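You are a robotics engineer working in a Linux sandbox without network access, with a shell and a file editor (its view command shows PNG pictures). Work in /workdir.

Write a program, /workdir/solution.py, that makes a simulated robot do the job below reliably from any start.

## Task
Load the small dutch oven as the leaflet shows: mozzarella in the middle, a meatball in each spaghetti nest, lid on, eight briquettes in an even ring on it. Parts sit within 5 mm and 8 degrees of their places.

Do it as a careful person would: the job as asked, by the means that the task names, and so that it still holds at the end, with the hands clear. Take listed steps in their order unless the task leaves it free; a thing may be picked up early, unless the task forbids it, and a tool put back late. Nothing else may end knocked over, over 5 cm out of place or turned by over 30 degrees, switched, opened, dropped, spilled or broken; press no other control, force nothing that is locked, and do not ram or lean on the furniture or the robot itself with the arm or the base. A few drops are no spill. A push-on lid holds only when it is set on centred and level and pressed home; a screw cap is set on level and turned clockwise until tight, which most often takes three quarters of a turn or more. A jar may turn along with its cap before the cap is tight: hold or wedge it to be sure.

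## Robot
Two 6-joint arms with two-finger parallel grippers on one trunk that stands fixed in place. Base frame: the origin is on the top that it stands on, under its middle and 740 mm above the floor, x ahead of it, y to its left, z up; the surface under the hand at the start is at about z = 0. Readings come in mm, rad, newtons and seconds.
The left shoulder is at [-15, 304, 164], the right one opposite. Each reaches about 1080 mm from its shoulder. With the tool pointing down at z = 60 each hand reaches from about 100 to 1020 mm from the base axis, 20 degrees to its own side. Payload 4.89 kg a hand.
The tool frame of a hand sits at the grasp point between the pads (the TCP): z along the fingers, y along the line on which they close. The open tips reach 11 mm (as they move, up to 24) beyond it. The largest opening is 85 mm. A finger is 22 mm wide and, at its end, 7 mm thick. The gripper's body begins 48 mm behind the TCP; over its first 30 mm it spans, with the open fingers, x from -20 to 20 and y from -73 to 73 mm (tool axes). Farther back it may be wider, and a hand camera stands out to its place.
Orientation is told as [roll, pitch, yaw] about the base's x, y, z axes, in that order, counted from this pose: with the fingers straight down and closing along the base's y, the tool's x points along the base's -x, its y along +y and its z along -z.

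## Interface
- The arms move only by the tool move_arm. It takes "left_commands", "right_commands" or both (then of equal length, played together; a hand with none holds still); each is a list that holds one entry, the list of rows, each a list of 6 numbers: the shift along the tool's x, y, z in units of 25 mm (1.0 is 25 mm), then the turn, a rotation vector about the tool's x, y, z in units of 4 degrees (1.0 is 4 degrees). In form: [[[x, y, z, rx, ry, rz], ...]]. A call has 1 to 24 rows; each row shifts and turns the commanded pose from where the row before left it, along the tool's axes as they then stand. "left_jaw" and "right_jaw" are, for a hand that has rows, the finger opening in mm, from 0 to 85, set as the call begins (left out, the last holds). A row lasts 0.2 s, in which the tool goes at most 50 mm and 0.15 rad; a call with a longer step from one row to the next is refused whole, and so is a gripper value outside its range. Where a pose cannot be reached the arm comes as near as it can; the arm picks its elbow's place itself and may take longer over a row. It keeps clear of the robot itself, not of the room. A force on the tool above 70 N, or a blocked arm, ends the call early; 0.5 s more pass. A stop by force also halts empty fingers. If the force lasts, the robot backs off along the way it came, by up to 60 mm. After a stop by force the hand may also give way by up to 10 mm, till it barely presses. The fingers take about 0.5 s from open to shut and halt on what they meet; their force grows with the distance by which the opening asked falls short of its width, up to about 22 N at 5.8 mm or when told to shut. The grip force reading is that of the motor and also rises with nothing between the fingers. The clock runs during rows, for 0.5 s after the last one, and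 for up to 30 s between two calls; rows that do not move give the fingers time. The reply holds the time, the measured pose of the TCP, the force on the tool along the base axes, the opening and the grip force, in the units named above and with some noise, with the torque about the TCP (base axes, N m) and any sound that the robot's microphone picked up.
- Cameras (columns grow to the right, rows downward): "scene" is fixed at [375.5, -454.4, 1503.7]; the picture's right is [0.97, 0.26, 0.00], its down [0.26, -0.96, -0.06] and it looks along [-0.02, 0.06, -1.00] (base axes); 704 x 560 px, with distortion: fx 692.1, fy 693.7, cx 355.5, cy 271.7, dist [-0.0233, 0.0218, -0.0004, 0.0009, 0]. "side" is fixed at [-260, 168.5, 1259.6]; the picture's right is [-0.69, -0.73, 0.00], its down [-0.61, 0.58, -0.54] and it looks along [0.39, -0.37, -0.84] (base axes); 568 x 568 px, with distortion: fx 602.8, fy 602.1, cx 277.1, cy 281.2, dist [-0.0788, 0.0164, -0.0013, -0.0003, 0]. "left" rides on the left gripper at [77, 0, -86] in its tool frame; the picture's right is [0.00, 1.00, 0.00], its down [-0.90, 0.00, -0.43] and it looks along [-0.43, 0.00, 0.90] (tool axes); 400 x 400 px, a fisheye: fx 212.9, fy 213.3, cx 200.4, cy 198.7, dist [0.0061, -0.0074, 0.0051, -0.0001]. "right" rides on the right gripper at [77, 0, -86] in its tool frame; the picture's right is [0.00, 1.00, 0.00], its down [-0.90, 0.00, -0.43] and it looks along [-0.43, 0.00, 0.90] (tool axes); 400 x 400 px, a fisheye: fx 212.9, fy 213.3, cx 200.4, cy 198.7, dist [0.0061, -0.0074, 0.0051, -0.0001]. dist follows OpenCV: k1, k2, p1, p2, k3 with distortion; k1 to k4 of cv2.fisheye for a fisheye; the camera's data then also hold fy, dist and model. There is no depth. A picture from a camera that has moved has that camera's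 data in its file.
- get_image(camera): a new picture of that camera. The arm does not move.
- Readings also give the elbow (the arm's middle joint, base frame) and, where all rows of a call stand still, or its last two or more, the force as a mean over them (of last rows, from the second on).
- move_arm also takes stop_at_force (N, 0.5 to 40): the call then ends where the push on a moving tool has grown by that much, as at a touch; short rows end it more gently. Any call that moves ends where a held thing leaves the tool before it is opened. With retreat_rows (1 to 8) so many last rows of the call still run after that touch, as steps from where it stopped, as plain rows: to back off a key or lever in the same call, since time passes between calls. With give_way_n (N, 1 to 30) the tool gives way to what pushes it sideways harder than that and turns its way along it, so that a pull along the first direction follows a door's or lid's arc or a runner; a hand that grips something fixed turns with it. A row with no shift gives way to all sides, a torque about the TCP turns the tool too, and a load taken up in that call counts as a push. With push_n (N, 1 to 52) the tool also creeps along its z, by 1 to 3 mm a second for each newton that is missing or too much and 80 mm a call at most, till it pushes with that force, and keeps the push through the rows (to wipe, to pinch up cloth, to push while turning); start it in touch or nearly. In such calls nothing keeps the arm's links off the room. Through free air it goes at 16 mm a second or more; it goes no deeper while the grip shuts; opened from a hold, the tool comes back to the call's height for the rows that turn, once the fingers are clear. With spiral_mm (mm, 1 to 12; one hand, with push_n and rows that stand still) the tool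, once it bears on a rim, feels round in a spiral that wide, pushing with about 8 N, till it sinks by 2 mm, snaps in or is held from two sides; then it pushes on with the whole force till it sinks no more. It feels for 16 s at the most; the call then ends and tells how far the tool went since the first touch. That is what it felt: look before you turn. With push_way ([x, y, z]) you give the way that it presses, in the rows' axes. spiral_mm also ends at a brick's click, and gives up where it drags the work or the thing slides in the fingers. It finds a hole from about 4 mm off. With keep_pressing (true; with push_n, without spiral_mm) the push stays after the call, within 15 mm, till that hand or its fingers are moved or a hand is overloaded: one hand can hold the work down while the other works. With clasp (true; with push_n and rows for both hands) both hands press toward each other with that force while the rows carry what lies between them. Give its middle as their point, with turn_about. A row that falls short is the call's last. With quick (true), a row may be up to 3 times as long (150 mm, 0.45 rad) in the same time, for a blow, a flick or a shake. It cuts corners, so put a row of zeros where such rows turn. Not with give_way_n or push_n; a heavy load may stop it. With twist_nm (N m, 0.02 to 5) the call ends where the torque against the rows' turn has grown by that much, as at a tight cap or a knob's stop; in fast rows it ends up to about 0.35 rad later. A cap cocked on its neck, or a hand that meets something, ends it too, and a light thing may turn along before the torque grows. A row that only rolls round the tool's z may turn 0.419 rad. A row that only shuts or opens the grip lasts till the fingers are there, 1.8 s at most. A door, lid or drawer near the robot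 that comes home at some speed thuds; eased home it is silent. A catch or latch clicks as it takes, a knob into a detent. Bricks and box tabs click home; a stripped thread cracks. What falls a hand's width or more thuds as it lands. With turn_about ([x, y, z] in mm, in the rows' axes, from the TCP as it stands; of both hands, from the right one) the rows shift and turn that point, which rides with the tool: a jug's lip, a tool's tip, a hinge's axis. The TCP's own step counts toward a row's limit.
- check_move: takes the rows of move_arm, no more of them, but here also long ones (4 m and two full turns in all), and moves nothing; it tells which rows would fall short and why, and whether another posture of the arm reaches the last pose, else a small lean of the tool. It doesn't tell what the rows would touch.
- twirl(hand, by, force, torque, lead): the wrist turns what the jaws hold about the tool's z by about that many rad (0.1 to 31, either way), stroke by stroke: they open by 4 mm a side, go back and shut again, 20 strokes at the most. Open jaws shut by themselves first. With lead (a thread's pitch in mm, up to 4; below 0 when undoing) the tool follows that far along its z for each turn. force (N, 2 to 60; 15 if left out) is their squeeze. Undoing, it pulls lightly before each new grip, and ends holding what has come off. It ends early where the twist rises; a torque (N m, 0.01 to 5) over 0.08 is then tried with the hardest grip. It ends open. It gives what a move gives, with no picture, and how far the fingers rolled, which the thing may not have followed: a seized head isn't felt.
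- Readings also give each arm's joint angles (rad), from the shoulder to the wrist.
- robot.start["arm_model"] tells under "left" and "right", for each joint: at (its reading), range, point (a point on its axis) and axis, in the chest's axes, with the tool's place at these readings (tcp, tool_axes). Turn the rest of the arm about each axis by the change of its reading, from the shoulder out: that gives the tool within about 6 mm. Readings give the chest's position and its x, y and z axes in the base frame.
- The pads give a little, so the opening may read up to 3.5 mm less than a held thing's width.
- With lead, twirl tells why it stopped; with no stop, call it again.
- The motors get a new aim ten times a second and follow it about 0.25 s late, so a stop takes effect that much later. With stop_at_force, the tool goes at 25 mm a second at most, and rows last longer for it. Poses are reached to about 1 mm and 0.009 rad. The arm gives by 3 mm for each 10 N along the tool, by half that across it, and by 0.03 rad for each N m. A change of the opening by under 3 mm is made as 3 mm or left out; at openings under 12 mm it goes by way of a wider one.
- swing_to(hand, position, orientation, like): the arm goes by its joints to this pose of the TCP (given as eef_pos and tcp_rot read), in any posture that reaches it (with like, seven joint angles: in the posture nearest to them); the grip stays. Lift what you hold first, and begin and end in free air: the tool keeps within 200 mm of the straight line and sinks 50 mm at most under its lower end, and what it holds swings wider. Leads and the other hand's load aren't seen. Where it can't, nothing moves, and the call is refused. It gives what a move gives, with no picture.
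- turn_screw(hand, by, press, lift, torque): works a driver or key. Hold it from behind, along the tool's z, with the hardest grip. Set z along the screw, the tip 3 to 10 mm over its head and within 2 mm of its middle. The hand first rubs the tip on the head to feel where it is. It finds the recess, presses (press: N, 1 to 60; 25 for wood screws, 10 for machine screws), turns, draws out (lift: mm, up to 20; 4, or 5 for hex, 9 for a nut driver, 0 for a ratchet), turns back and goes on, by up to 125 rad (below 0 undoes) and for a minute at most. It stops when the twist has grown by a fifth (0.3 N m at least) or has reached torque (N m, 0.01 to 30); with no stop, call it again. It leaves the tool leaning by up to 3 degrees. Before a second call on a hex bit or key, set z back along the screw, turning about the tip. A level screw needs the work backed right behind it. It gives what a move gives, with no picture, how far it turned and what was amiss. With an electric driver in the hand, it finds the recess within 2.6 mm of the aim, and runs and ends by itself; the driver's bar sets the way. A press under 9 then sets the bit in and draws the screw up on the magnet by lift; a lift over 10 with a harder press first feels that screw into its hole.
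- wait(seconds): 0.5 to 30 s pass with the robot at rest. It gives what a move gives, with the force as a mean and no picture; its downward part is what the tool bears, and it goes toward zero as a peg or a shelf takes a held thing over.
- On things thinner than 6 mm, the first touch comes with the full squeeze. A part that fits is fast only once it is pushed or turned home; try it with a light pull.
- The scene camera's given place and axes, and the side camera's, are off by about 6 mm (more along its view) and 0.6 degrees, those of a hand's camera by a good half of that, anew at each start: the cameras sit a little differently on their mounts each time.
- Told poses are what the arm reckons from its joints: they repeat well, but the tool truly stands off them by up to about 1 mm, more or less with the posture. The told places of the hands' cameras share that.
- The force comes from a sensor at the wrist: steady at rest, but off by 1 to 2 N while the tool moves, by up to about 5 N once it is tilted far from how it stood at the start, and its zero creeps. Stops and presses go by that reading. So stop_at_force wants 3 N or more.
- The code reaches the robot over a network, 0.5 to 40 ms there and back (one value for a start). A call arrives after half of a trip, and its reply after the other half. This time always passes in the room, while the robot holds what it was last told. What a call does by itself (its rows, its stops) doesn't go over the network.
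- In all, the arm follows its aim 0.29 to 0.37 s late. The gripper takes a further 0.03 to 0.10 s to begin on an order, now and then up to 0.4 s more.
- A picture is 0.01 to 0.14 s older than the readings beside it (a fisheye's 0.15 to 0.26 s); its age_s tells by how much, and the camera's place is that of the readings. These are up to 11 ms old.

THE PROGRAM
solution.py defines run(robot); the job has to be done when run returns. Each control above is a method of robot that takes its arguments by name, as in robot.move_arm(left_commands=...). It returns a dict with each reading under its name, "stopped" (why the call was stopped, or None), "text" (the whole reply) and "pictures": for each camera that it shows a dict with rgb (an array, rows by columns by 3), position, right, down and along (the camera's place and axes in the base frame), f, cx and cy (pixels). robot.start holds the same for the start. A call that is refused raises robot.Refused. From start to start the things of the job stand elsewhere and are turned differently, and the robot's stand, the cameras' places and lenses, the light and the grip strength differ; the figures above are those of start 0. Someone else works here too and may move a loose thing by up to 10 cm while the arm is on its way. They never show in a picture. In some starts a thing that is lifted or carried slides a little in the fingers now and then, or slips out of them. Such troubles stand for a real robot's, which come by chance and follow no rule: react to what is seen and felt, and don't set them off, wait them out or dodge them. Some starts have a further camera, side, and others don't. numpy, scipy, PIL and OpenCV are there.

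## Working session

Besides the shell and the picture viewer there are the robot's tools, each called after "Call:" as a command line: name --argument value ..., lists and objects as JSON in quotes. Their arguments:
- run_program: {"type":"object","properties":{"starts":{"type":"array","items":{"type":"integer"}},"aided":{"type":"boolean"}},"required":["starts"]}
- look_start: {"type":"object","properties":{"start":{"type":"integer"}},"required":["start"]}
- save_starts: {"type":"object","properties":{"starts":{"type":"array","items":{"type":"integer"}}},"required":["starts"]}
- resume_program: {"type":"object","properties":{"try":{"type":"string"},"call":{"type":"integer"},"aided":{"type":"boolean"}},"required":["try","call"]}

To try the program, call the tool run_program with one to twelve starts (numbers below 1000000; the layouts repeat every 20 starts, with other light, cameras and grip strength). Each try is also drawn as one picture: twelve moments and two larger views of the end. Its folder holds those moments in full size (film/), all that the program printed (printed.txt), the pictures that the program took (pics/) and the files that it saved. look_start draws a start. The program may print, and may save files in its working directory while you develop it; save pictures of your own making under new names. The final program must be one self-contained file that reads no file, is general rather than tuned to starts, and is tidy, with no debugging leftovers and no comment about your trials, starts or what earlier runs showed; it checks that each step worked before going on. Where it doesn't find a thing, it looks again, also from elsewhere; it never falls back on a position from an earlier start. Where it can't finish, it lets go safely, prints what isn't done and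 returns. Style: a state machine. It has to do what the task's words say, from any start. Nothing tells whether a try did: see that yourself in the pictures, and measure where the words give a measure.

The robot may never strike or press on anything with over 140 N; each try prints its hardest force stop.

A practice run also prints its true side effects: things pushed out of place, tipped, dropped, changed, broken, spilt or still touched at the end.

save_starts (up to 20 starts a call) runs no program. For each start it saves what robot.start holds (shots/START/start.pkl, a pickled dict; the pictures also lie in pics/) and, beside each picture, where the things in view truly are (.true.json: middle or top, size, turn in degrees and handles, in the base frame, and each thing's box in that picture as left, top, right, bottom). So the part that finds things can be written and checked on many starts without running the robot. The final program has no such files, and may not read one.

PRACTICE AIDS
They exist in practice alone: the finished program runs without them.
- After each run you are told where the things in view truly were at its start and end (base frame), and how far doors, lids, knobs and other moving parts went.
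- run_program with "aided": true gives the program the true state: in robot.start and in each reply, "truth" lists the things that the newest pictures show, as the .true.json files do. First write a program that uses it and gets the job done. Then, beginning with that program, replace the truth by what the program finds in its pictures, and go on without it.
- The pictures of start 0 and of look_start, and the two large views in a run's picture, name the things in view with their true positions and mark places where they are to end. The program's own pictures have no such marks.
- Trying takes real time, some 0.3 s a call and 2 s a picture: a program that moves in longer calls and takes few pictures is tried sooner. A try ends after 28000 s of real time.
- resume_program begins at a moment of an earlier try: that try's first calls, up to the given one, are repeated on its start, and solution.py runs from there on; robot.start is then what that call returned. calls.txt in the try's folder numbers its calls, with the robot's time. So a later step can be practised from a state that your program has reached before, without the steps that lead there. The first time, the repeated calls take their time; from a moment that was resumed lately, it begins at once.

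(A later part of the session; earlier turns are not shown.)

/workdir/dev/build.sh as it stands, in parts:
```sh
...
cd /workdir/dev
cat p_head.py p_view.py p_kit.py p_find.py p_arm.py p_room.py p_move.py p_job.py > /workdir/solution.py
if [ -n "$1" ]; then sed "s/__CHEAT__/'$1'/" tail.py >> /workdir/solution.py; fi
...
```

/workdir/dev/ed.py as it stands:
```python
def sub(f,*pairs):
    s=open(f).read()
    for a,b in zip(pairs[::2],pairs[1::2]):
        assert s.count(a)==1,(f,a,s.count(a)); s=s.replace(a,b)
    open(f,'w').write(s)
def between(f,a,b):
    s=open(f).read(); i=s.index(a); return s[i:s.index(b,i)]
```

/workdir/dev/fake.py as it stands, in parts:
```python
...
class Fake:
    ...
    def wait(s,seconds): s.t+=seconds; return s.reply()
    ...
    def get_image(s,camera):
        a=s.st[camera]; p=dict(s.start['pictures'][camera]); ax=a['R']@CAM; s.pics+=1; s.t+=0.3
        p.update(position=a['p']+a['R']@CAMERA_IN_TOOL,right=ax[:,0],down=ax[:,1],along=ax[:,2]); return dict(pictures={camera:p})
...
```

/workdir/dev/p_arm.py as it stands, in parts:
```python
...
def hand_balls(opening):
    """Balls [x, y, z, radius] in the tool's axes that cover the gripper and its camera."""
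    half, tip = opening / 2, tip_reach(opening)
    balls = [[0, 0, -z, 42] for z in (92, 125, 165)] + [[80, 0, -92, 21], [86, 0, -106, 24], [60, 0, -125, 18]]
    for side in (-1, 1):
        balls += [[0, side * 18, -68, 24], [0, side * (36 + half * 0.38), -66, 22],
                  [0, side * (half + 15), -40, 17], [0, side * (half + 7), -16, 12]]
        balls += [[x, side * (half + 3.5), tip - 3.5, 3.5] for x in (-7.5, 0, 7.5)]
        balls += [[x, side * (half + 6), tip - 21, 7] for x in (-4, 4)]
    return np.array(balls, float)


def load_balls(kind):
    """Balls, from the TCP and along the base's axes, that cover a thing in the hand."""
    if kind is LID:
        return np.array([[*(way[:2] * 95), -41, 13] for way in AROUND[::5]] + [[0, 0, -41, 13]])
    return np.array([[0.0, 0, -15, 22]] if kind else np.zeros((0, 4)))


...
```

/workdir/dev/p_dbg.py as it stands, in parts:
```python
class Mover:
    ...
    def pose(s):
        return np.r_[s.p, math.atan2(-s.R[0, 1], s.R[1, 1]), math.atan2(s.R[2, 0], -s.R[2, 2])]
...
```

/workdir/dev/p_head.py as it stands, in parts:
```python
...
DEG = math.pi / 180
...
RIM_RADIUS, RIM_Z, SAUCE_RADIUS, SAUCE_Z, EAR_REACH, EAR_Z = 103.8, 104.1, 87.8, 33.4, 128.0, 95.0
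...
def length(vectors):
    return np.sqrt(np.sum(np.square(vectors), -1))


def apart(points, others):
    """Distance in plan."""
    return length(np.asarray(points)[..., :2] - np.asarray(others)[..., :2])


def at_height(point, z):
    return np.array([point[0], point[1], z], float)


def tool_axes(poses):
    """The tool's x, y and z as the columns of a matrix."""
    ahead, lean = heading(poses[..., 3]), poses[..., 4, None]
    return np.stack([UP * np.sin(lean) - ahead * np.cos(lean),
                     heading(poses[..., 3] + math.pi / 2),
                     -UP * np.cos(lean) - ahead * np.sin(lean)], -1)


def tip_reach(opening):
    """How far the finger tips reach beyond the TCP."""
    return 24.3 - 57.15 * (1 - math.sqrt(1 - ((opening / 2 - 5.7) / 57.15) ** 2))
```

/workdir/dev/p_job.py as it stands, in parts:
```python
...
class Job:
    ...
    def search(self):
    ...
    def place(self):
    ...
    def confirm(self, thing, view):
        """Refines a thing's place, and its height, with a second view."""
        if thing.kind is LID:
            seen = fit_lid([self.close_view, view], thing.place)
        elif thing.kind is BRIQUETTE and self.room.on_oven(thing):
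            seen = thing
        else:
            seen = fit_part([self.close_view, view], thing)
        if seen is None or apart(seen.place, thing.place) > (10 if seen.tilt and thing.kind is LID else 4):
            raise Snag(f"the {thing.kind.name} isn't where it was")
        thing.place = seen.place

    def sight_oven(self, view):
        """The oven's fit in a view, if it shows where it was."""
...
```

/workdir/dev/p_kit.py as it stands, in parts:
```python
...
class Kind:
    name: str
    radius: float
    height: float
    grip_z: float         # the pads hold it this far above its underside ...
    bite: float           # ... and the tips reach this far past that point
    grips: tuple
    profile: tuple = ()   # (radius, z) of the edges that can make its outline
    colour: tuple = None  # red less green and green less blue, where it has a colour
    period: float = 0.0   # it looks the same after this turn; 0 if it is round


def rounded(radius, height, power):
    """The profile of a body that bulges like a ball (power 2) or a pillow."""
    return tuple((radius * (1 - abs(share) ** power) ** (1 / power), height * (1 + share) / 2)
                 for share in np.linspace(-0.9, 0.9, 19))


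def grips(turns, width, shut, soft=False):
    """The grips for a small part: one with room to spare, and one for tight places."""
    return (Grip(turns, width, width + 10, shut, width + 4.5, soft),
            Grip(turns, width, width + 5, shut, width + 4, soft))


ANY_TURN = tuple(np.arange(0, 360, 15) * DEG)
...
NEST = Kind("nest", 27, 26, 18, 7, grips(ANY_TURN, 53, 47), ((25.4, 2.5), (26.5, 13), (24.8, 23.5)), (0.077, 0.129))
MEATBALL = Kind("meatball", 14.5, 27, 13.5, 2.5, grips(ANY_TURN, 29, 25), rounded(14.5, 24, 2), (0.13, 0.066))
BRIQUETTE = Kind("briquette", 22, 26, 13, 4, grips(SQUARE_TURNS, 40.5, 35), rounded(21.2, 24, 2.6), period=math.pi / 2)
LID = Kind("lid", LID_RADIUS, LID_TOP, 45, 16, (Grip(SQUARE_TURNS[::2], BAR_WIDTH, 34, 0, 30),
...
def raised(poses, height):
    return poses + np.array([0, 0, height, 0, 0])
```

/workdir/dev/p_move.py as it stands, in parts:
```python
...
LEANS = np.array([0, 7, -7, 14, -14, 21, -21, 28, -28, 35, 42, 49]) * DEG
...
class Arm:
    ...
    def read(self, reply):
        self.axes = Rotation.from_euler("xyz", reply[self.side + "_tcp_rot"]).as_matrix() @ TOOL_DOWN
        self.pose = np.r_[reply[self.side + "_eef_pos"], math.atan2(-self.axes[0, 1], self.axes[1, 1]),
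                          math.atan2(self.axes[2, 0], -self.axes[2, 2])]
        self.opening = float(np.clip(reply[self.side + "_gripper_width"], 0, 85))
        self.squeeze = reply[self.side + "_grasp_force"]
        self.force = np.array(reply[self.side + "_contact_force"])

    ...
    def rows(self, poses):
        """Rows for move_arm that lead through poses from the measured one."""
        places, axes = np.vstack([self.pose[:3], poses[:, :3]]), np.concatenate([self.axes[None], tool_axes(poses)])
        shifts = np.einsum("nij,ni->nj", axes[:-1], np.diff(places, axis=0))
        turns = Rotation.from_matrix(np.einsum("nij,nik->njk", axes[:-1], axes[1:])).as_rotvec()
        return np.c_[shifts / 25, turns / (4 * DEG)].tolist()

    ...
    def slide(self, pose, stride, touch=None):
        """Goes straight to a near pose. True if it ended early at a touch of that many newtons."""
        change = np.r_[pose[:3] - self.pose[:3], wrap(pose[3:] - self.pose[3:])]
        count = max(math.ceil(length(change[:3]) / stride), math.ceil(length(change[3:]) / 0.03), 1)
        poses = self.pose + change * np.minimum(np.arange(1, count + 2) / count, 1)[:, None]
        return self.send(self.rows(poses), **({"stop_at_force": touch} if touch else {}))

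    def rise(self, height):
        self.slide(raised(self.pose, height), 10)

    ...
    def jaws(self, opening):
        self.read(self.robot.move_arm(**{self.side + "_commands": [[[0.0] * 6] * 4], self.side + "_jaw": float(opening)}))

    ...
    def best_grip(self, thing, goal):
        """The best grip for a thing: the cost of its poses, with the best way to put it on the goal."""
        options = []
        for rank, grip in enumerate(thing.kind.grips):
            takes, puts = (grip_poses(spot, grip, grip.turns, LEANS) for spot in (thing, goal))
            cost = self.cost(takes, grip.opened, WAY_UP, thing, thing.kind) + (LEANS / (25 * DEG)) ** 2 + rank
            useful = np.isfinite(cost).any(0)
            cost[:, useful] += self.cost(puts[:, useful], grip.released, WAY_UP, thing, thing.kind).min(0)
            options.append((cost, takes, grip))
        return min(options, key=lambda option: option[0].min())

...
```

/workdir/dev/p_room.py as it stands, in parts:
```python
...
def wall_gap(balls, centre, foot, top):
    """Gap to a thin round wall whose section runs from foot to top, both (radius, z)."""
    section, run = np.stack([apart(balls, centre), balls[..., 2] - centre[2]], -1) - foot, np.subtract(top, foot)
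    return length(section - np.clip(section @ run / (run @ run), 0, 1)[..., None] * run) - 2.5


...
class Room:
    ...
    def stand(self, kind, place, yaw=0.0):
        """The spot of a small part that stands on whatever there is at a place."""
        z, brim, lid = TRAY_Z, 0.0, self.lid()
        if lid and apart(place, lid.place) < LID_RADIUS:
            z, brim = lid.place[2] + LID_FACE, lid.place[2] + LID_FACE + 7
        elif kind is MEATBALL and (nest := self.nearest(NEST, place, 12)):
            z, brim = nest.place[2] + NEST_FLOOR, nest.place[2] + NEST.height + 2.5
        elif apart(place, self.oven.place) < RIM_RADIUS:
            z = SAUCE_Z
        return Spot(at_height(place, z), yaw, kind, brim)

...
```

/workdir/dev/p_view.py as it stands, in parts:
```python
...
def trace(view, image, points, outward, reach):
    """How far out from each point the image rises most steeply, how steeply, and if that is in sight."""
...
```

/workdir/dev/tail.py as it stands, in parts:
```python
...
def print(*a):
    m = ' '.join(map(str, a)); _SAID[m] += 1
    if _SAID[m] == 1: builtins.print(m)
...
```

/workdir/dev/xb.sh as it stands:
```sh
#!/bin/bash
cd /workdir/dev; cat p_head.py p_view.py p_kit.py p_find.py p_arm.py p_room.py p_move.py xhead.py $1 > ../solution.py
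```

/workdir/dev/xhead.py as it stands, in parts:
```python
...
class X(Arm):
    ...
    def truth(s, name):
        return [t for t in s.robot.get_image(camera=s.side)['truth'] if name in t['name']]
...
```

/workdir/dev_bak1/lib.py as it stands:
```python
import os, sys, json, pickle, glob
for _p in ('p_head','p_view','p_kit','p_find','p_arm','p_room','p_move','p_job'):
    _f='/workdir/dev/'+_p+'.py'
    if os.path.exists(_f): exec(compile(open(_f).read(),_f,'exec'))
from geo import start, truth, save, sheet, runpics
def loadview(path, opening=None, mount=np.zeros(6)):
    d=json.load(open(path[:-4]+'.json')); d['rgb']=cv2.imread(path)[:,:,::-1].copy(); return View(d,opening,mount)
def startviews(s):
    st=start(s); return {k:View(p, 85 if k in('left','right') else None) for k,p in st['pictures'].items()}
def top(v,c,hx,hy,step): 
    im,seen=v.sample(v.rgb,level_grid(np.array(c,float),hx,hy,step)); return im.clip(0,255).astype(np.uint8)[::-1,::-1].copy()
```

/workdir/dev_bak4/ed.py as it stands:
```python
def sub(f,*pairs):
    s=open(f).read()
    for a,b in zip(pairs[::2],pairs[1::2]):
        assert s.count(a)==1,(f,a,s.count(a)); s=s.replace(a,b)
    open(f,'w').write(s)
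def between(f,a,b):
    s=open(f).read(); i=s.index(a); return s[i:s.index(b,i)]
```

```bash
cd /workdir/dev; cat > t63.py <<'E'
from lib import *
np.set_printoptions(precision=1,suppress=True,linewidth=200)
def rim(pose,centre,opening):
    b=hand_balls(opening); P=pose[:3]+b[:,:3]@tool_axes(pose).T
    g=wall_gap(np.c_[P,b[:,3]],np.array(centre,float),(85,0),(RIM_RADIUS-2.5,RIM_Z-2.5))-b[:,3]
    i=np.argsort(g)[:2]; return [(b[k].tolist(),round(g[k],1)) for k in i]
for p,c in (([383.2,-506.6,90.1,-60,21],[325,-500,0]),([380.2,-4.9,90.5,-60,21],[325,0,0]),([304.8,-51,92.5,-30,28],[325,0,0])):
    p=np.array(p); p[3:]*=DEG; print(rim(p,c,29))
E
python t63.py; cat > m3.py <<'E'
def run(robot):
    a = X(robot, 'right')
    def ft():
        rs = [robot.wait(seconds=1) for _ in range(5)]
        return np.mean([r['right_mean force'] for r in rs], 0), np.mean([r['right_torque'] for r in rs], 0)
    a.slide(raised(a.pose, -7), 2); f0, t0 = ft()
    a.slide(raised(a.pose, -4.5), 1); f, t = ft(); f, t = f - f0, (t - t0) * 1000
    r = np.cross(f, t) / (f @ f); print(a.pose, f, t, r, a.pose[:3] + r, r @ a.axes, f / length(f) * 10 @ a.axes)
    robot.get_image(camera='right'); robot.get_image(camera='scene'); robot.get_image(camera='left')
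E
./xb.sh m3.py
```

```text
[([0.0, 21.5, -16.0, 12.0], np.float64(7.4)), ([0.0, 29.5, -40.0, 17.0], np.float64(8.3))]
[([0.0, 29.5, -40.0, 17.0], np.float64(9.9)), ([0.0, 21.5, -16.0, 12.0], np.float64(10.4))]
[([0.0, -29.5, -40.0, 17.0], np.float64(9.9)), ([0.0, -21.5, -16.0, 12.0], np.float64(10.0))]
```

Call:
resume_program --try "025_start68" --call 142 --aided true

```text
start 68: the program ran to its end; ended at 267 s after 16 calls; force stops 0; side effects: frozen ball is still touched; small oven is still touched; picture: runs/029_start68/film.png
truly, at the start (base frame, mm): small oven lid middle [219.0, -809.0, 26.0], turned 97.0 degrees; mozzarella piece middle [231.0, -93.0, 15.0], turned 88.0 degrees; spaghetti nest middle [301.0, -104.0, 17.0], turned -92.0 degrees; frozen meatball middle [229.0, -153.0, 18.0], turned -92.0 degrees; spaghetti nest middle [298.0, -186.0, 17.0], turned -22.0 degrees; frozen meatball middle [226.0, -213.0, 18.0], turned 8.0 degrees; spaghetti nest middle [294.0, -268.0, 17.0], turned 48.0 degrees; frozen meatball middle [224.0, -273.0, 18.0], turned 108.0 degrees; quick-light briquette middle [496.0, -118.0, 17.0], turned -88.0 degrees; quick-light briquette middle [497.0, -186.0, 17.0], turned -84.0 degrees; quick-light briquette middle [498.0, -254.0, 17.0], turned -91.0 degrees; quick-light briquette middle [499.0, -322.0, 17.0], turned -94.0 degrees; quick-light briquette middle [564.0, -117.0, 17.0], turned -96.0 degrees; quick-light briquette middle [565.0, -185.0, 17.0], turned -95.0 degrees; quick-light briquette middle [566.0, -253.0, 17.0], turned -90.0 degrees; quick-light briquette middle [567.0, -321.0, 17.0], turned -96.0 degrees
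truly, at the end (base frame, mm): small oven lid middle [219.0, -809.0, 26.0], turned 97.0 degrees; mozzarella piece middle [324.0, -500.0, 44.0], turned 29.0 degrees; spaghetti nest middle [300.0, -546.0, 46.0], turned 27.0 degrees; frozen meatball middle [229.0, -153.0, 18.0], turned -92.0 degrees; spaghetti nest middle [299.0, -457.0, 46.0], turned -38.0 degrees; frozen meatball middle [227.0, -213.0, 18.0], turned 8.0 degrees; spaghetti nest middle [378.0, -500.0, 46.0], turned 19.0 degrees; frozen meatball middle [379.0, -500.0, 70.0], turned 3.0 degrees; quick-light briquette middle [496.0, -118.0, 17.0], turned -88.0 degrees; quick-light briquette middle [497.0, -186.0, 17.0], turned -84.0 degrees; quick-light briquette middle [498.0, -254.0, 17.0], turned -91.0 degrees; quick-light briquette middle [499.0, -322.0, 17.0], turned -94.0 degrees; quick-light briquette middle [564.0, -117.0, 17.0], turned -96.0 degrees; quick-light briquette middle [565.0, -185.0, 17.0], turned -95.0 degrees; quick-light briquette middle [566.0, -253.0, 17.0], turned -90.0 degrees; quick-light briquette middle [567.0, -321.0, 17.0], turned -96.0 degrees
[ 383.4 -506.5   90.    -1.     0.4] [-0.6  0.4  2.9] [  -2. -176.    8.] [57.7 -0.1 11.2] [ 441.1 -506.6  101.2] [-23.4  49.9 -20.6] [ 5.5 -0.8 -8.3]
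```

```bash
cd /workdir/dev; python - <<'E'
from ed import *
old=between('p_arm.py','    balls = [[0, 0, -z, 42]','def load_balls')
sub('p_arm.py',old,'''    body = [[0, 0, -z, 42] for z in (92, 125, 165)] + [[80, 0, -92, 21], [86, 0, -106, 24], [60, 0, -125, 18]]
    finger = [[0, 36 + half * 0.38, -66, 22], [0, half + 18, tip - 57, 15], [0, 18, -68, 24], [0, half + 8, tip - 34, 12]]
    for across, out, back, radius in (((-9, 9), 25.7, 50, 7), ((-13, 13), 7.7, 44.5, 7),
                                      ((-4, 4), 6, 21, 7), ((-7.5, 0, 7.5), 3.5, 3.5, 3.5)):
        finger += [[x, half + out, tip - back, radius] for x in across]
    return np.array(body + [[x, side * y, z, radius] for x, y, z, radius in finger for side in (-1, 1)], float)


''')
E
python t63.py; cat > t64.py <<'E'
# gap of the new hand model to the rim at the end of every recorded placement
from lib import *
import re
OY={0:-400,1:-250,2:-500,3:-400,4:-100,5:0,6:-500,7:-300,8:-500,9:-250,10:0,11:-350,12:-500,13:-100,14:-500,15:0,16:-200,17:-500,18:-100,19:-100}
R=[]
for d in sys.argv[1:]:
    T=open(d+'/trace.txt').read().split('\n'); s=int(d.split('start')[1])%20; c=np.array([275 if s==9 else 325,OY[s],0.])
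    for i,l in enumerate(T):
        if l.startswith('PLACE') and ('meatball' in l or 'nest' in l):
            j=i+1
            while j<len(T) and not T[j][:1].isupper(): j+=1
            blk=T[i:j]; pic=[b for b in blk if 'pic ' in b]; rows=[b for b in blk if ' rows ' in b]; jw=[b for b in blk if ' jaw ' in b]
            if not(pic and rows and jw): continue
            ang=np.array(re.search(r'\] \[(.*)\]',pic[0]).group(1).split(),float)*DEG
            p=np.r_[np.array(re.search(r'\[(.*?)\]',rows[-1]).group(1).split(),float),ang]
            out=[]
            for w in (float(re.search(r' w ([\d.]+)',x).group(1)) for x in (rows[-1],jw[0])):
                b=hand_balls(w); P=p[:3]+b[:,:3]@tool_axes(p).T
                out.append((wall_gap(np.c_[P,b[:,3]],c,(85,0),(RIM_RADIUS-2.5,RIM_Z-2.5))-b[:,3]).min())
            R.append((round(out[0],1),round(out[1],1),l.split()[-1],os.path.basename(d),round(p[2],1),np.round(ang/DEG).tolist(),'T' if 'stopped' in rows[-1] else ''))
for r in sorted(R)[:26]: print(*r)
E
python t64.py ../runs/025_start* ../runs/015_start* ../runs/014_start*
```

```text
[([-9.0, 40.2, -26.38157962188069, 7.0], np.float64(0.4)), ([-13.0, 22.2, -20.88157962188069, 7.0], np.float64(4.1))]
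[([-9.0, 40.2, -26.38157962188069, 7.0], np.float64(1.1)), ([0.0, 32.5, -33.38157962188069, 15.0], np.float64(5.9))]
[([-9.0, -40.2, -26.38157962188069, 7.0], np.float64(0.8)), ([0.0, -32.5, -33.38157962188069, 15.0], np.float64(5.8))]
-0.4 -0.1 meatball 015_start53 89.2 [-45.0, 21.0] T
-0.3 -0.2 meatball 014_start35 89.2 [-60.0, 21.0] T
-0.1 0.7 meatball 025_start46 89.7 [-60.0, 21.0] T
0.1 0.8 meatball 015_start46 89.8 [-59.0, 21.0] T
0.2 0.2 meatball 025_start53 89.5 [-45.0, 21.0] T
0.2 0.5 meatball 014_start30 89.8 [-60.0, 21.0] T
0.4 1.2 meatball 025_start68 90.2 [-59.0, 21.0] T
0.5 0.7 meatball 015_start57 90.1 [-60.0, 21.0] T
0.6 0.3 meatball 025_start53 87.4 [-60.0, 14.0] 
0.6 0.7 meatball 015_start59 87.9 [-45.0, 14.0] T
0.6 0.7 meatball 025_start45 92.5 [-30.0, 28.0] T
0.7 0.1 meatball 015_start53 85.0 [-60.0, 7.0] 
0.7 0.6 meatball 014_start32 92.2 [-30.0, 28.0] T
0.8 0.9 meatball 014_start35 92.4 [-30.0, 28.0] T
0.9 -0.3 meatball 025_start62 87.5 [-30.0, 21.0] 
0.9 1.0 meatball 014_start13 90.3 [-45.0, 21.0] T
1.0 0.5 meatball 014_start28 89.2 [-30.0, 21.0] T
1.0 0.8 meatball 015_start57 92.5 [-30.0, 28.0] T
1.1 -0.7 nest 014_start22 70.2 [0.0, 14.0] T
1.1 0.7 meatball 014_start39 87.5 [-45.0, 14.0] T
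1.1 0.7 meatball 015_start46 87.7 [-30.0, 14.0] T
1.1 1.2 meatball 025_start45 90.5 [-60.0, 21.0] T
1.2 0.6 meatball 014_start13 85.4 [-60.0, 7.0] 
1.3 1.1 meatball 014_start36 88.1 [-45.0, 14.0] T
1.5 0.6 meatball 014_start34 89.2 [-30.0, 21.0] T
1.5 1.0 meatball 014_start30 92.3 [-30.0, 28.0] T
```

```bash
cd /workdir
cat > dev/m2.py <<'E'
def run(robot):
    a = X(robot, 'right'); yaw = a.pose[3]; rng = np.random.default_rng(2)
    nests = [np.array(t['centre']) for t in a.truth('nest')]
    def go(pose, z=95):
        a.slide(np.r_[a.pose[:2], z, a.pose[3:]], 10); a.slide(np.r_[pose[:2], z, pose[3:]], 15); a.slide(raised(pose, 6), 8)
    def at(p, tipz, lean, yaw):
        pose = np.r_[p[:2], tipz, yaw, lean]; pose[:3] -= tool_axes(pose)[:, 2] * tip_reach(29); return pose
    def ball(p): return min(a.truth('meat'), key=lambda t: apart(np.array(t['centre']), p))
    balls = [np.array(t['centre']) for t in a.truth('meat')]
    for b, n in zip(balls, nests):
        a.jaws(39); pose = at(b, 17, 0, yaw); go(pose); a.slide(pose, 2); a.jaws(25); a.rise(30); out = []; y = yaw
        try:
            for d in np.repeat([1.5, 2.5, 3.5, 4.5, 5.5, 7], 7):
                pose = at(n + np.r_[rng.uniform(-1.2, 1.2, 2), 0], 29 + d, 0, y); a.slide(raised(pose, 20), 10); a.slide(pose, 2)
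                t0 = ball(n); a.jaws(33.5); a.rise(8); t1 = ball(n)
                out.append('%.1f:%d>%d' % (d, t0['tilt'], t1['tilt']))
                if t1['tilt'] > 8: break
                y = yaw + rng.uniform(-.6, .6)
                pose = at(np.array(t1['centre']), 29.3, 0, y); a.jaws(39); a.slide(raised(pose, 6), 3); a.slide(pose, 1); a.jaws(25); a.rise(10)
            print('  ', *out)
        except Snag as e: print('  ', *out, 'snag', e)
        a.jaws(39); a.rise(30)
E
dev/xb.sh m2.py
```

```text
(no output)
```

Call:
resume_program --try "025_start68" --call 66 --aided true

```text
start 68: the program crashed; ended at 1129 s after 671 calls; force stops 0; side effects: none; picture: runs/030_start68/film.png
truly, at the start (base frame, mm): small oven lid middle [219.0, -809.0, 26.0], turned 97.0 degrees; mozzarella piece middle [231.0, -93.0, 15.0], turned 88.0 degrees; spaghetti nest middle [301.0, -104.0, 17.0], turned -92.0 degrees; frozen meatball middle [229.0, -153.0, 18.0], turned -92.0 degrees; spaghetti nest middle [298.0, -186.0, 17.0], turned -22.0 degrees; frozen meatball middle [226.0, -213.0, 18.0], turned 8.0 degrees; spaghetti nest middle [294.0, -268.0, 17.0], turned 48.0 degrees; frozen meatball middle [224.0, -273.0, 18.0], turned 108.0 degrees; quick-light briquette middle [496.0, -118.0, 17.0], turned -88.0 degrees; quick-light briquette middle [497.0, -186.0, 17.0], turned -84.0 degrees; quick-light briquette middle [498.0, -254.0, 17.0], turned -91.0 degrees; quick-light briquette middle [499.0, -322.0, 17.0], turned -94.0 degrees; quick-light briquette middle [564.0, -117.0, 17.0], turned -96.0 degrees; quick-light briquette middle [565.0, -185.0, 17.0], turned -95.0 degrees; quick-light briquette middle [566.0, -253.0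, 17.0], turned -90.0 degrees; quick-light briquette middle [567.0, -321.0, 17.0], turned -96.0 degrees
truly, at the end (base frame, mm): small oven lid middle [219.0, -809.0, 26.0], turned 97.0 degrees; mozzarella piece middle [324.0, -500.0, 44.0], turned 29.0 degrees; spaghetti nest middle [303.0, -107.0, 17.0], turned -92.0 degrees; frozen meatball middle [303.0, -109.0, 29.0], turned -100.0 degrees; spaghetti nest middle [300.0, -189.0, 17.0], turned -24.0 degrees; frozen meatball middle [298.0, -191.0, 29.0], turned 6.0 degrees; spaghetti nest middle [295.0, -268.0, 17.0], turned 48.0 degrees; frozen meatball middle [224.0, -273.0, 18.0], turned 108.0 degrees; quick-light briquette middle [496.0, -118.0, 17.0], turned -88.0 degrees; quick-light briquette middle [497.0, -186.0, 17.0], turned -84.0 degrees; quick-light briquette middle [498.0, -254.0, 17.0], turned -91.0 degrees; quick-light briquette middle [499.0, -322.0, 17.0], turned -94.0 degrees; quick-light briquette middle [564.0, -117.0, 17.0], turned -96.0 degrees; quick-light briquette middle [565.0, -185.0, 17.0], turned -95.0 degrees; quick-light briquette middle [566.0, -253.0, 17.0], turned -90.0 degrees; quick-light briquette middle [567.0, -321.0, 17.0], turned -96.0 degrees
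   1.5:0>0 1.5:0>0 1.5:0>0 1.5:2>0 1.5:4>0 1.5:1>0 1.5:0>0 2.5:2>0 2.5:0>0 2.5:0>0 2.5:5>0 2.5:0>0 2.5:0>0 2.5:0>0 3.5:1>0 3.5:0>0 snag stopped in row 1 (right hand): the held thing left the tool; the commanded pose is now the measured one
   1.5:1>0 1.5:0>0 1.5:3>0 1.5:1>0 1.5:0>0 1.5:0>0 1.5:1>0 2.5:2>0 2.5:2>0 2.5:2>0 2.5:1>1 2.5:2>0 2.5:1>0 2.5:2>0 3.5:3>0 3.5:2>0 3.5:1>0 3.5:3>5 3.5:5>6 3.5:4>0 3.5:1>0 4.5:1>0 4.5:2>1 4.5:4>0 4.5:1>0 4.5:3>0 4.5:2>0 4.5:1>0 5.5:0>0 5.5:1>0 5.5:2>0 5.5:1>0 5.5:1>0 5.5:1>5 5.5:1>0 7.0:0>0 7.0:3>0 7.0:4>0 7.0:4>0 7.0:0>0 7.0:1>3 7.0:1>7
Traceback (most recent call last):
  File "solution.py", line 1134, in run
    a.jaws(39); pose = at(b, 17, 0, yaw); go(pose); a.slide(pose, 2); a.jaws(25); a.rise(30); out = []; y = yaw
                                          ~~^^^^^^
  File "solution.py", line 1128, in go
    a.slide(np.r_[a.pose[:2], z, a.pose[3:]], 10); a.slide(np.r_[pose[:2], z, pose[3:]], 15); a.slide(raised(pose, 6), 8)
                                                                                              ~~~~~~~^^^^^^^^^^^^^^^^^^^^
  File "solution.py", line 990, in slide
    return self.send(self.rows(poses), **({"stop_at_force": touch} if touch else {}))
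           ~~~~~~~~~^^^^^^^^^^^^^^^^^^^^^^^^^^^^^^^^^^^^^^^^^^^^^^^^^^^^^^^^^^^^^^^^^
  File "solution.py", line 964, in send
    raise Snag(stopped or "the arm fell short of a pose")
<run_path>.Snag: the arm fell short of a pose
```

```bash
cd /workdir/dev; python - <<'E'
from ed import *
sub('p_kit.py','''    period: float = 0.0   # it looks the same after this turn; 0 if it is round
''','''    period: float = 0.0   # it looks the same after this turn; 0 if it is round
    lean: float = 25 * DEG  # a lean of the wrist beyond this is unwelcome
''','''MEATBALL = Kind("meatball", 14.5, 27, 13.5, 2.5, grips(ANY_TURN, 29, 25), rounded(14.5, 24, 2), (0.13, 0.066))
''','''# The fingers don't fit into a nest, so a meatball is held with their very tips and nearly upright.
MEATBALL = Kind("meatball", 14.5, 27, 13.5, 0.5, grips(ANY_TURN, 29, 25), rounded(14.5, 24, 2), (0.13, 0.066), lean=10 * DEG)
''')
sub('p_move.py','(LEANS / (25 * DEG)) ** 2 + rank','(LEANS / thing.kind.lean) ** 2 + rank')
sub('p_room.py','nest.place[2] + NEST.height + 2.5','nest.place[2] + NEST.height')
sub('p_job.py','''        thing.place = seen.place

''','''        floor = min((0.0, thing.place[2]), key=lambda z: abs(z - seen.place[2]))
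        thing.place = at_height(seen.place, (floor + seen.place[2]) / 2) if abs(floor - seen.place[2]) < 3 else seen.place

''')
E
cat fake.py
```

```text
"""offline kinematic run of the job with truth perception"""
import sys, time, io, contextlib, traceback
import lib
from lib import *
G=vars(lib)
np.set_printoptions(precision=0,suppress=True,linewidth=200)
RM=pickle.load(open('/workdir/dev/rooms.pkl','rb')); KN={k.name:k for k in (MOZZARELLA,NEST,MEATBALL,BRIQUETTE,LID)}
TILT=math.atan2(.43,.9); CAM=np.array([[0,-math.cos(TILT),-math.sin(TILT)],[1,0,0],[0,-math.sin(TILT),math.cos(TILT)]])
class Refused(Exception): pass
class Fake:
    Refused=Refused
    def __init__(s,lay,trouble=0,seed=0):
        s.start=start(lay%20); o,lp,ly,T=RM[lay%20]; s.rng=np.random.default_rng(seed+lay); s.trouble=trouble
        s.w=Room(Spot(o.copy()),Spot(lp,ly),[Spot(p.copy(),y,KN[k]) for p,y,k in T])
        s.st={k:dict(p=np.array(s.start[k+'_eef_pos'],float),R=Rotation.from_euler('xyz',s.start[k+'_tcp_rot']).as_matrix()@TOOL_DOWN,w=85.,held=None) for k in('left','right')}
        s.t=0; s.calls=0; s.pics=0; s.events=[]; s.moved=False
    def reply(s,stopped=None):
        r=dict(stopped=stopped,text='',time_s=s.t); s.calls+=1
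        for k,a in s.st.items():
            r[k+'_eef_pos']=a['p'].copy(); r[k+'_tcp_rot']=Rotation.from_matrix(a['R']@TOOL_DOWN).as_euler('xyz'); r[k+'_gripper_width']=a['w']; r[k+'_grasp_force']=10. if a['held'] else 0.; r[k+'_contact_force']=[0,0,0]; r[k+'_torque']=[0,0,0]
        return r
    def wait(s,seconds): s.t+=seconds; return s.reply()
    def check_move(s,**k): return dict(text='fine')
    def settle(s,t):
        if t.kind is LID: t.place=at_height(t.place,(LID_SEAT if apart(t.place,s.w.oven.place)<3.2 else LID_SEAT+4) if apart(t.place,s.w.oven.place)<100 else 0)
        else: t.place=s.w.stand(t.kind,t.place).place
        s.w.things.append(t)
    def clear(s,t,p): return apart(p,s.w.oven.place)>t.kind.radius+RIM_RADIUS+8 and all(apart(p,o.place)>t.kind.radius+o.kind.radius+2 for o in s.w.things if o is not t) and all(apart(p,s.start['arm_model'][k]['point'][0][:2]@np.array(s.start['chest axes'])[:2]+s.start['chest position'])>t.kind.radius+85 for k in s.st) and (p-s.w.leaflet.place)[0]<-t.kind.radius+(0 if abs((p-s.w.leaflet.place)[1])<210+t.kind.radius else 120) and p[0]>80+t.kind.radius/2
    def move_arm(s,**k):
        side='left' if 'left_commands' in k else 'right'; a=s.st[side]; rows=k[side+'_commands'][0]; s.t+=0.5
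        assert len(rows)<=24
        if side+'_jaw' in k:
            ask=k[side+'_jaw']
            if a['held'] and ask>a['w']: s.settle(a['held'][0]); a['held']=None
            if not a['held']:
                tip=a['p']+a['R'][:,2]*12; near=[t for t in s.w.things if length(t.place+UP*t.kind.grip_z-tip)<18 and not (t.kind in FOOD and s.w.covered())]
                near.sort(key=lambda t:length(t.place+UP*t.kind.grip_z-tip))
                a['w'],old=ask,a['w']
                if near and ask<old:
                    t=near[0]; wd=t.kind.grips[0].width if t.kind is not LID or abs(a['R'][:,1]@heading(np.array(t.yaw)))<.5 else BAR_LENGTH
                    if ask<wd:
                        a['w']=wd; s.w.things.remove(t); a['held']=(t,(t.place+UP*t.kind.grip_z-a['p'])@a['R'],t.yaw-math.atan2(-a['R'][0,1],a['R'][1,1]))
                        s.drop=s.t+s.rng.uniform(1,6) if s.rng.random()<s.trouble else 1e9
        for r in rows:
            r=np.array(r); assert length(r[:3])*25<=50.01 and length(r[3:])*4*DEG<=0.1501,('row too long',r)
            a['p']=a['p']+a['R']@r[:3]*25; a['R']=a['R']@Rotation.from_rotvec(r[3:]*4*DEG).as_matrix(); s.t+=0.2
            if a['held']:
                t,off,dy=a['held']; t.place=a['p']+a['R']@off-UP*t.kind.grip_z; t.yaw=dy+math.atan2(-a['R'][0,1],a['R'][1,1])
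                if 'stop_at_force' in k and t.place[2]<0: return s.reply('as was asked')
                if s.t>s.drop and 'stop_at_force' not in k:
                    for _ in range(200):
                        p=t.place+np.r_[s.rng.normal(0,8+_,2),0]
                        if s.clear(t,p) or apart(p,s.w.oven.place)<(90-t.kind.radius if t.kind is not LID else 30): break
                    t.place=p; t.yaw+=s.rng.normal(0,.3); s.settle(t); a['held']=None; a['w']-=3; s.events.append('drop %s %s'%(t.kind.name,t.place)); return s.reply('the held thing left the tool')
            elif a['w']<1 and (lid:=s.w.lid()):
                tip=a['p']+a['R'][:,2]*tip_reach(0); d=apart(tip,lid.place)
                if tip[2]<lid.place[2]+LID_EDGE+2 and 84<d<105: lid.place=lid.place+at_height(tip-lid.place,0)/d*(d-84)
        if s.trouble and not a['held'] and len(rows)>8 and s.rng.random()<s.trouble/8:
            ts=[t for t in s.w.things if not s.w.on_oven(t)]
            if ts:
                t=min(ts,key=lambda t:apart(t.place,a['p']))
                for _ in range(50):
                    p=t.place+heading(np.array(s.rng.uniform(0,7)))*s.rng.uniform(40,100)
                    if s.clear(t,p): t.place=p; s.events.append('moved %s %s'%(t.kind.name,p)); break
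        return s.reply()
    def get_image(s,camera):
        a=s.st[camera]; p=dict(s.start['pictures'][camera]); ax=a['R']@CAM; s.pics+=1; s.t+=0.3
        p.update(position=a['p']+a['R']@CAMERA_IN_TOOL,right=ax[:,0],down=ax[:,1],along=ax[:,2]); return dict(pictures={camera:p})
    def visible(s,v,t):
        if not v.sees(t.middle) or length(v.place-t.middle)>520: return False
        share=(v.place[2]-RIM_Z)/(v.place[2]-t.middle[2]); through=apart(v.place+(t.middle-v.place)*share,s.w.oven.place)<RIM_RADIUS
        return t.place[2]>50 or (not through if s.w.covered() or not s.w.on_oven(t) else through)
    def noisy(s,t): return replace(t,place=t.place+np.r_[s.rng.normal(0,.4,2),0],yaw=t.yaw+s.rng.normal(0,.01))
def patch(F):
    w=F.w; allthings=lambda:w.things+[a['held'][0] for a in F.st.values() if a['held']]
    G['find_oven']=lambda views:w.oven.place.copy(); G['find_leaflet']=lambda v,o:w.leaflet; G['find_ears']=lambda v,c:0.
    def fit_rings(views,rings,rough,free=None,calibrate=False):
        if rings is G['OVEN_RINGS']: p=None if w.covered() else w.oven.place
        else: p=w.lid() and w.lid().place
        return (p.copy(),np.eye(3),np.zeros(6)) if p is not None and length(p-rough)<16 else None
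    G['fit_rings']=fit_rings
    G['spot_lids']=lambda v,c,r:[at_height(t.place,c[2]) for t in w.things if t.kind is LID and F.visible(v,t) and apart(t.place,c)<r and abs(t.place[2]-c[2])<30]
    G['fit_lid']=lambda vs,rough,*a,**k:next((F.noisy(t) for t in allthings() if t.kind is LID and length(t.place-rough)<16),None)
    G['spot_parts']=lambda v,k,c,r:[replace(t) for t in w.things if t.kind is k and F.visible(v,t) and apart(t.place,c)<r and abs(t.place[2]-c[2])<15]
    G['fit_part']=lambda vs,rough,*a,**k:next((replace(F.noisy(t),brim=rough.brim) for t in allthings() if t.kind is rough.kind and length(t.place-rough.place)<8),None)
def go(lay,verbose=False,trouble=0,seed=0):
    F=Fake(lay,trouble,seed); patch(F); job=Job(F); out=io.StringIO(); t0=time.time(); n=[0]
    for st in State:
        if st is not State.END:
            def g(f=getattr(job,st.name.lower()),st=st):
                n[0]+=1
                if verbose: print(st.name,job.arm.side[0],job.step,job.goal and job.goal.kind.name,job.arm.pose[:3],job.arm.pose[3:]/DEG,*F.events); F.events.clear()
                return f()
            setattr(job,st.name.lower(),g)
    with contextlib.redirect_stdout(sys.stdout if verbose else out):
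        try: job.run()
        except Exception: print(traceback.format_exc())
    w=F.w; ok=0
    for kind,r,turn in PLAN:
        t=w.nearest(kind,w.oven.place+heading(np.array(turn))*r,4.5); ok+=t is not None
    lines=Counter(out.getvalue().strip().split('\n'))
    print(lay,'OK ' if ok==16 else 'BAD %d'%ok,'t=%d calls=%d pics=%d states=%d cpu=%d'%(F.t,F.calls,F.pics,n[0],time.time()-t0),'ev',len(F.events),'|'.join('%dx %s'%(c,l) for l,c in lines.items() if 'is loaded' not in l)[:420],flush=True)
    return job,F
if __name__=='__main__':
    a=sys.argv[1:]; v='-v' in a; a=[x for x in a if x!='-v']; tr=0
    if a[0]=='-t': tr=float(a[1]); a=a[2:]
    for lay in a: go(int(lay),v,tr)
```

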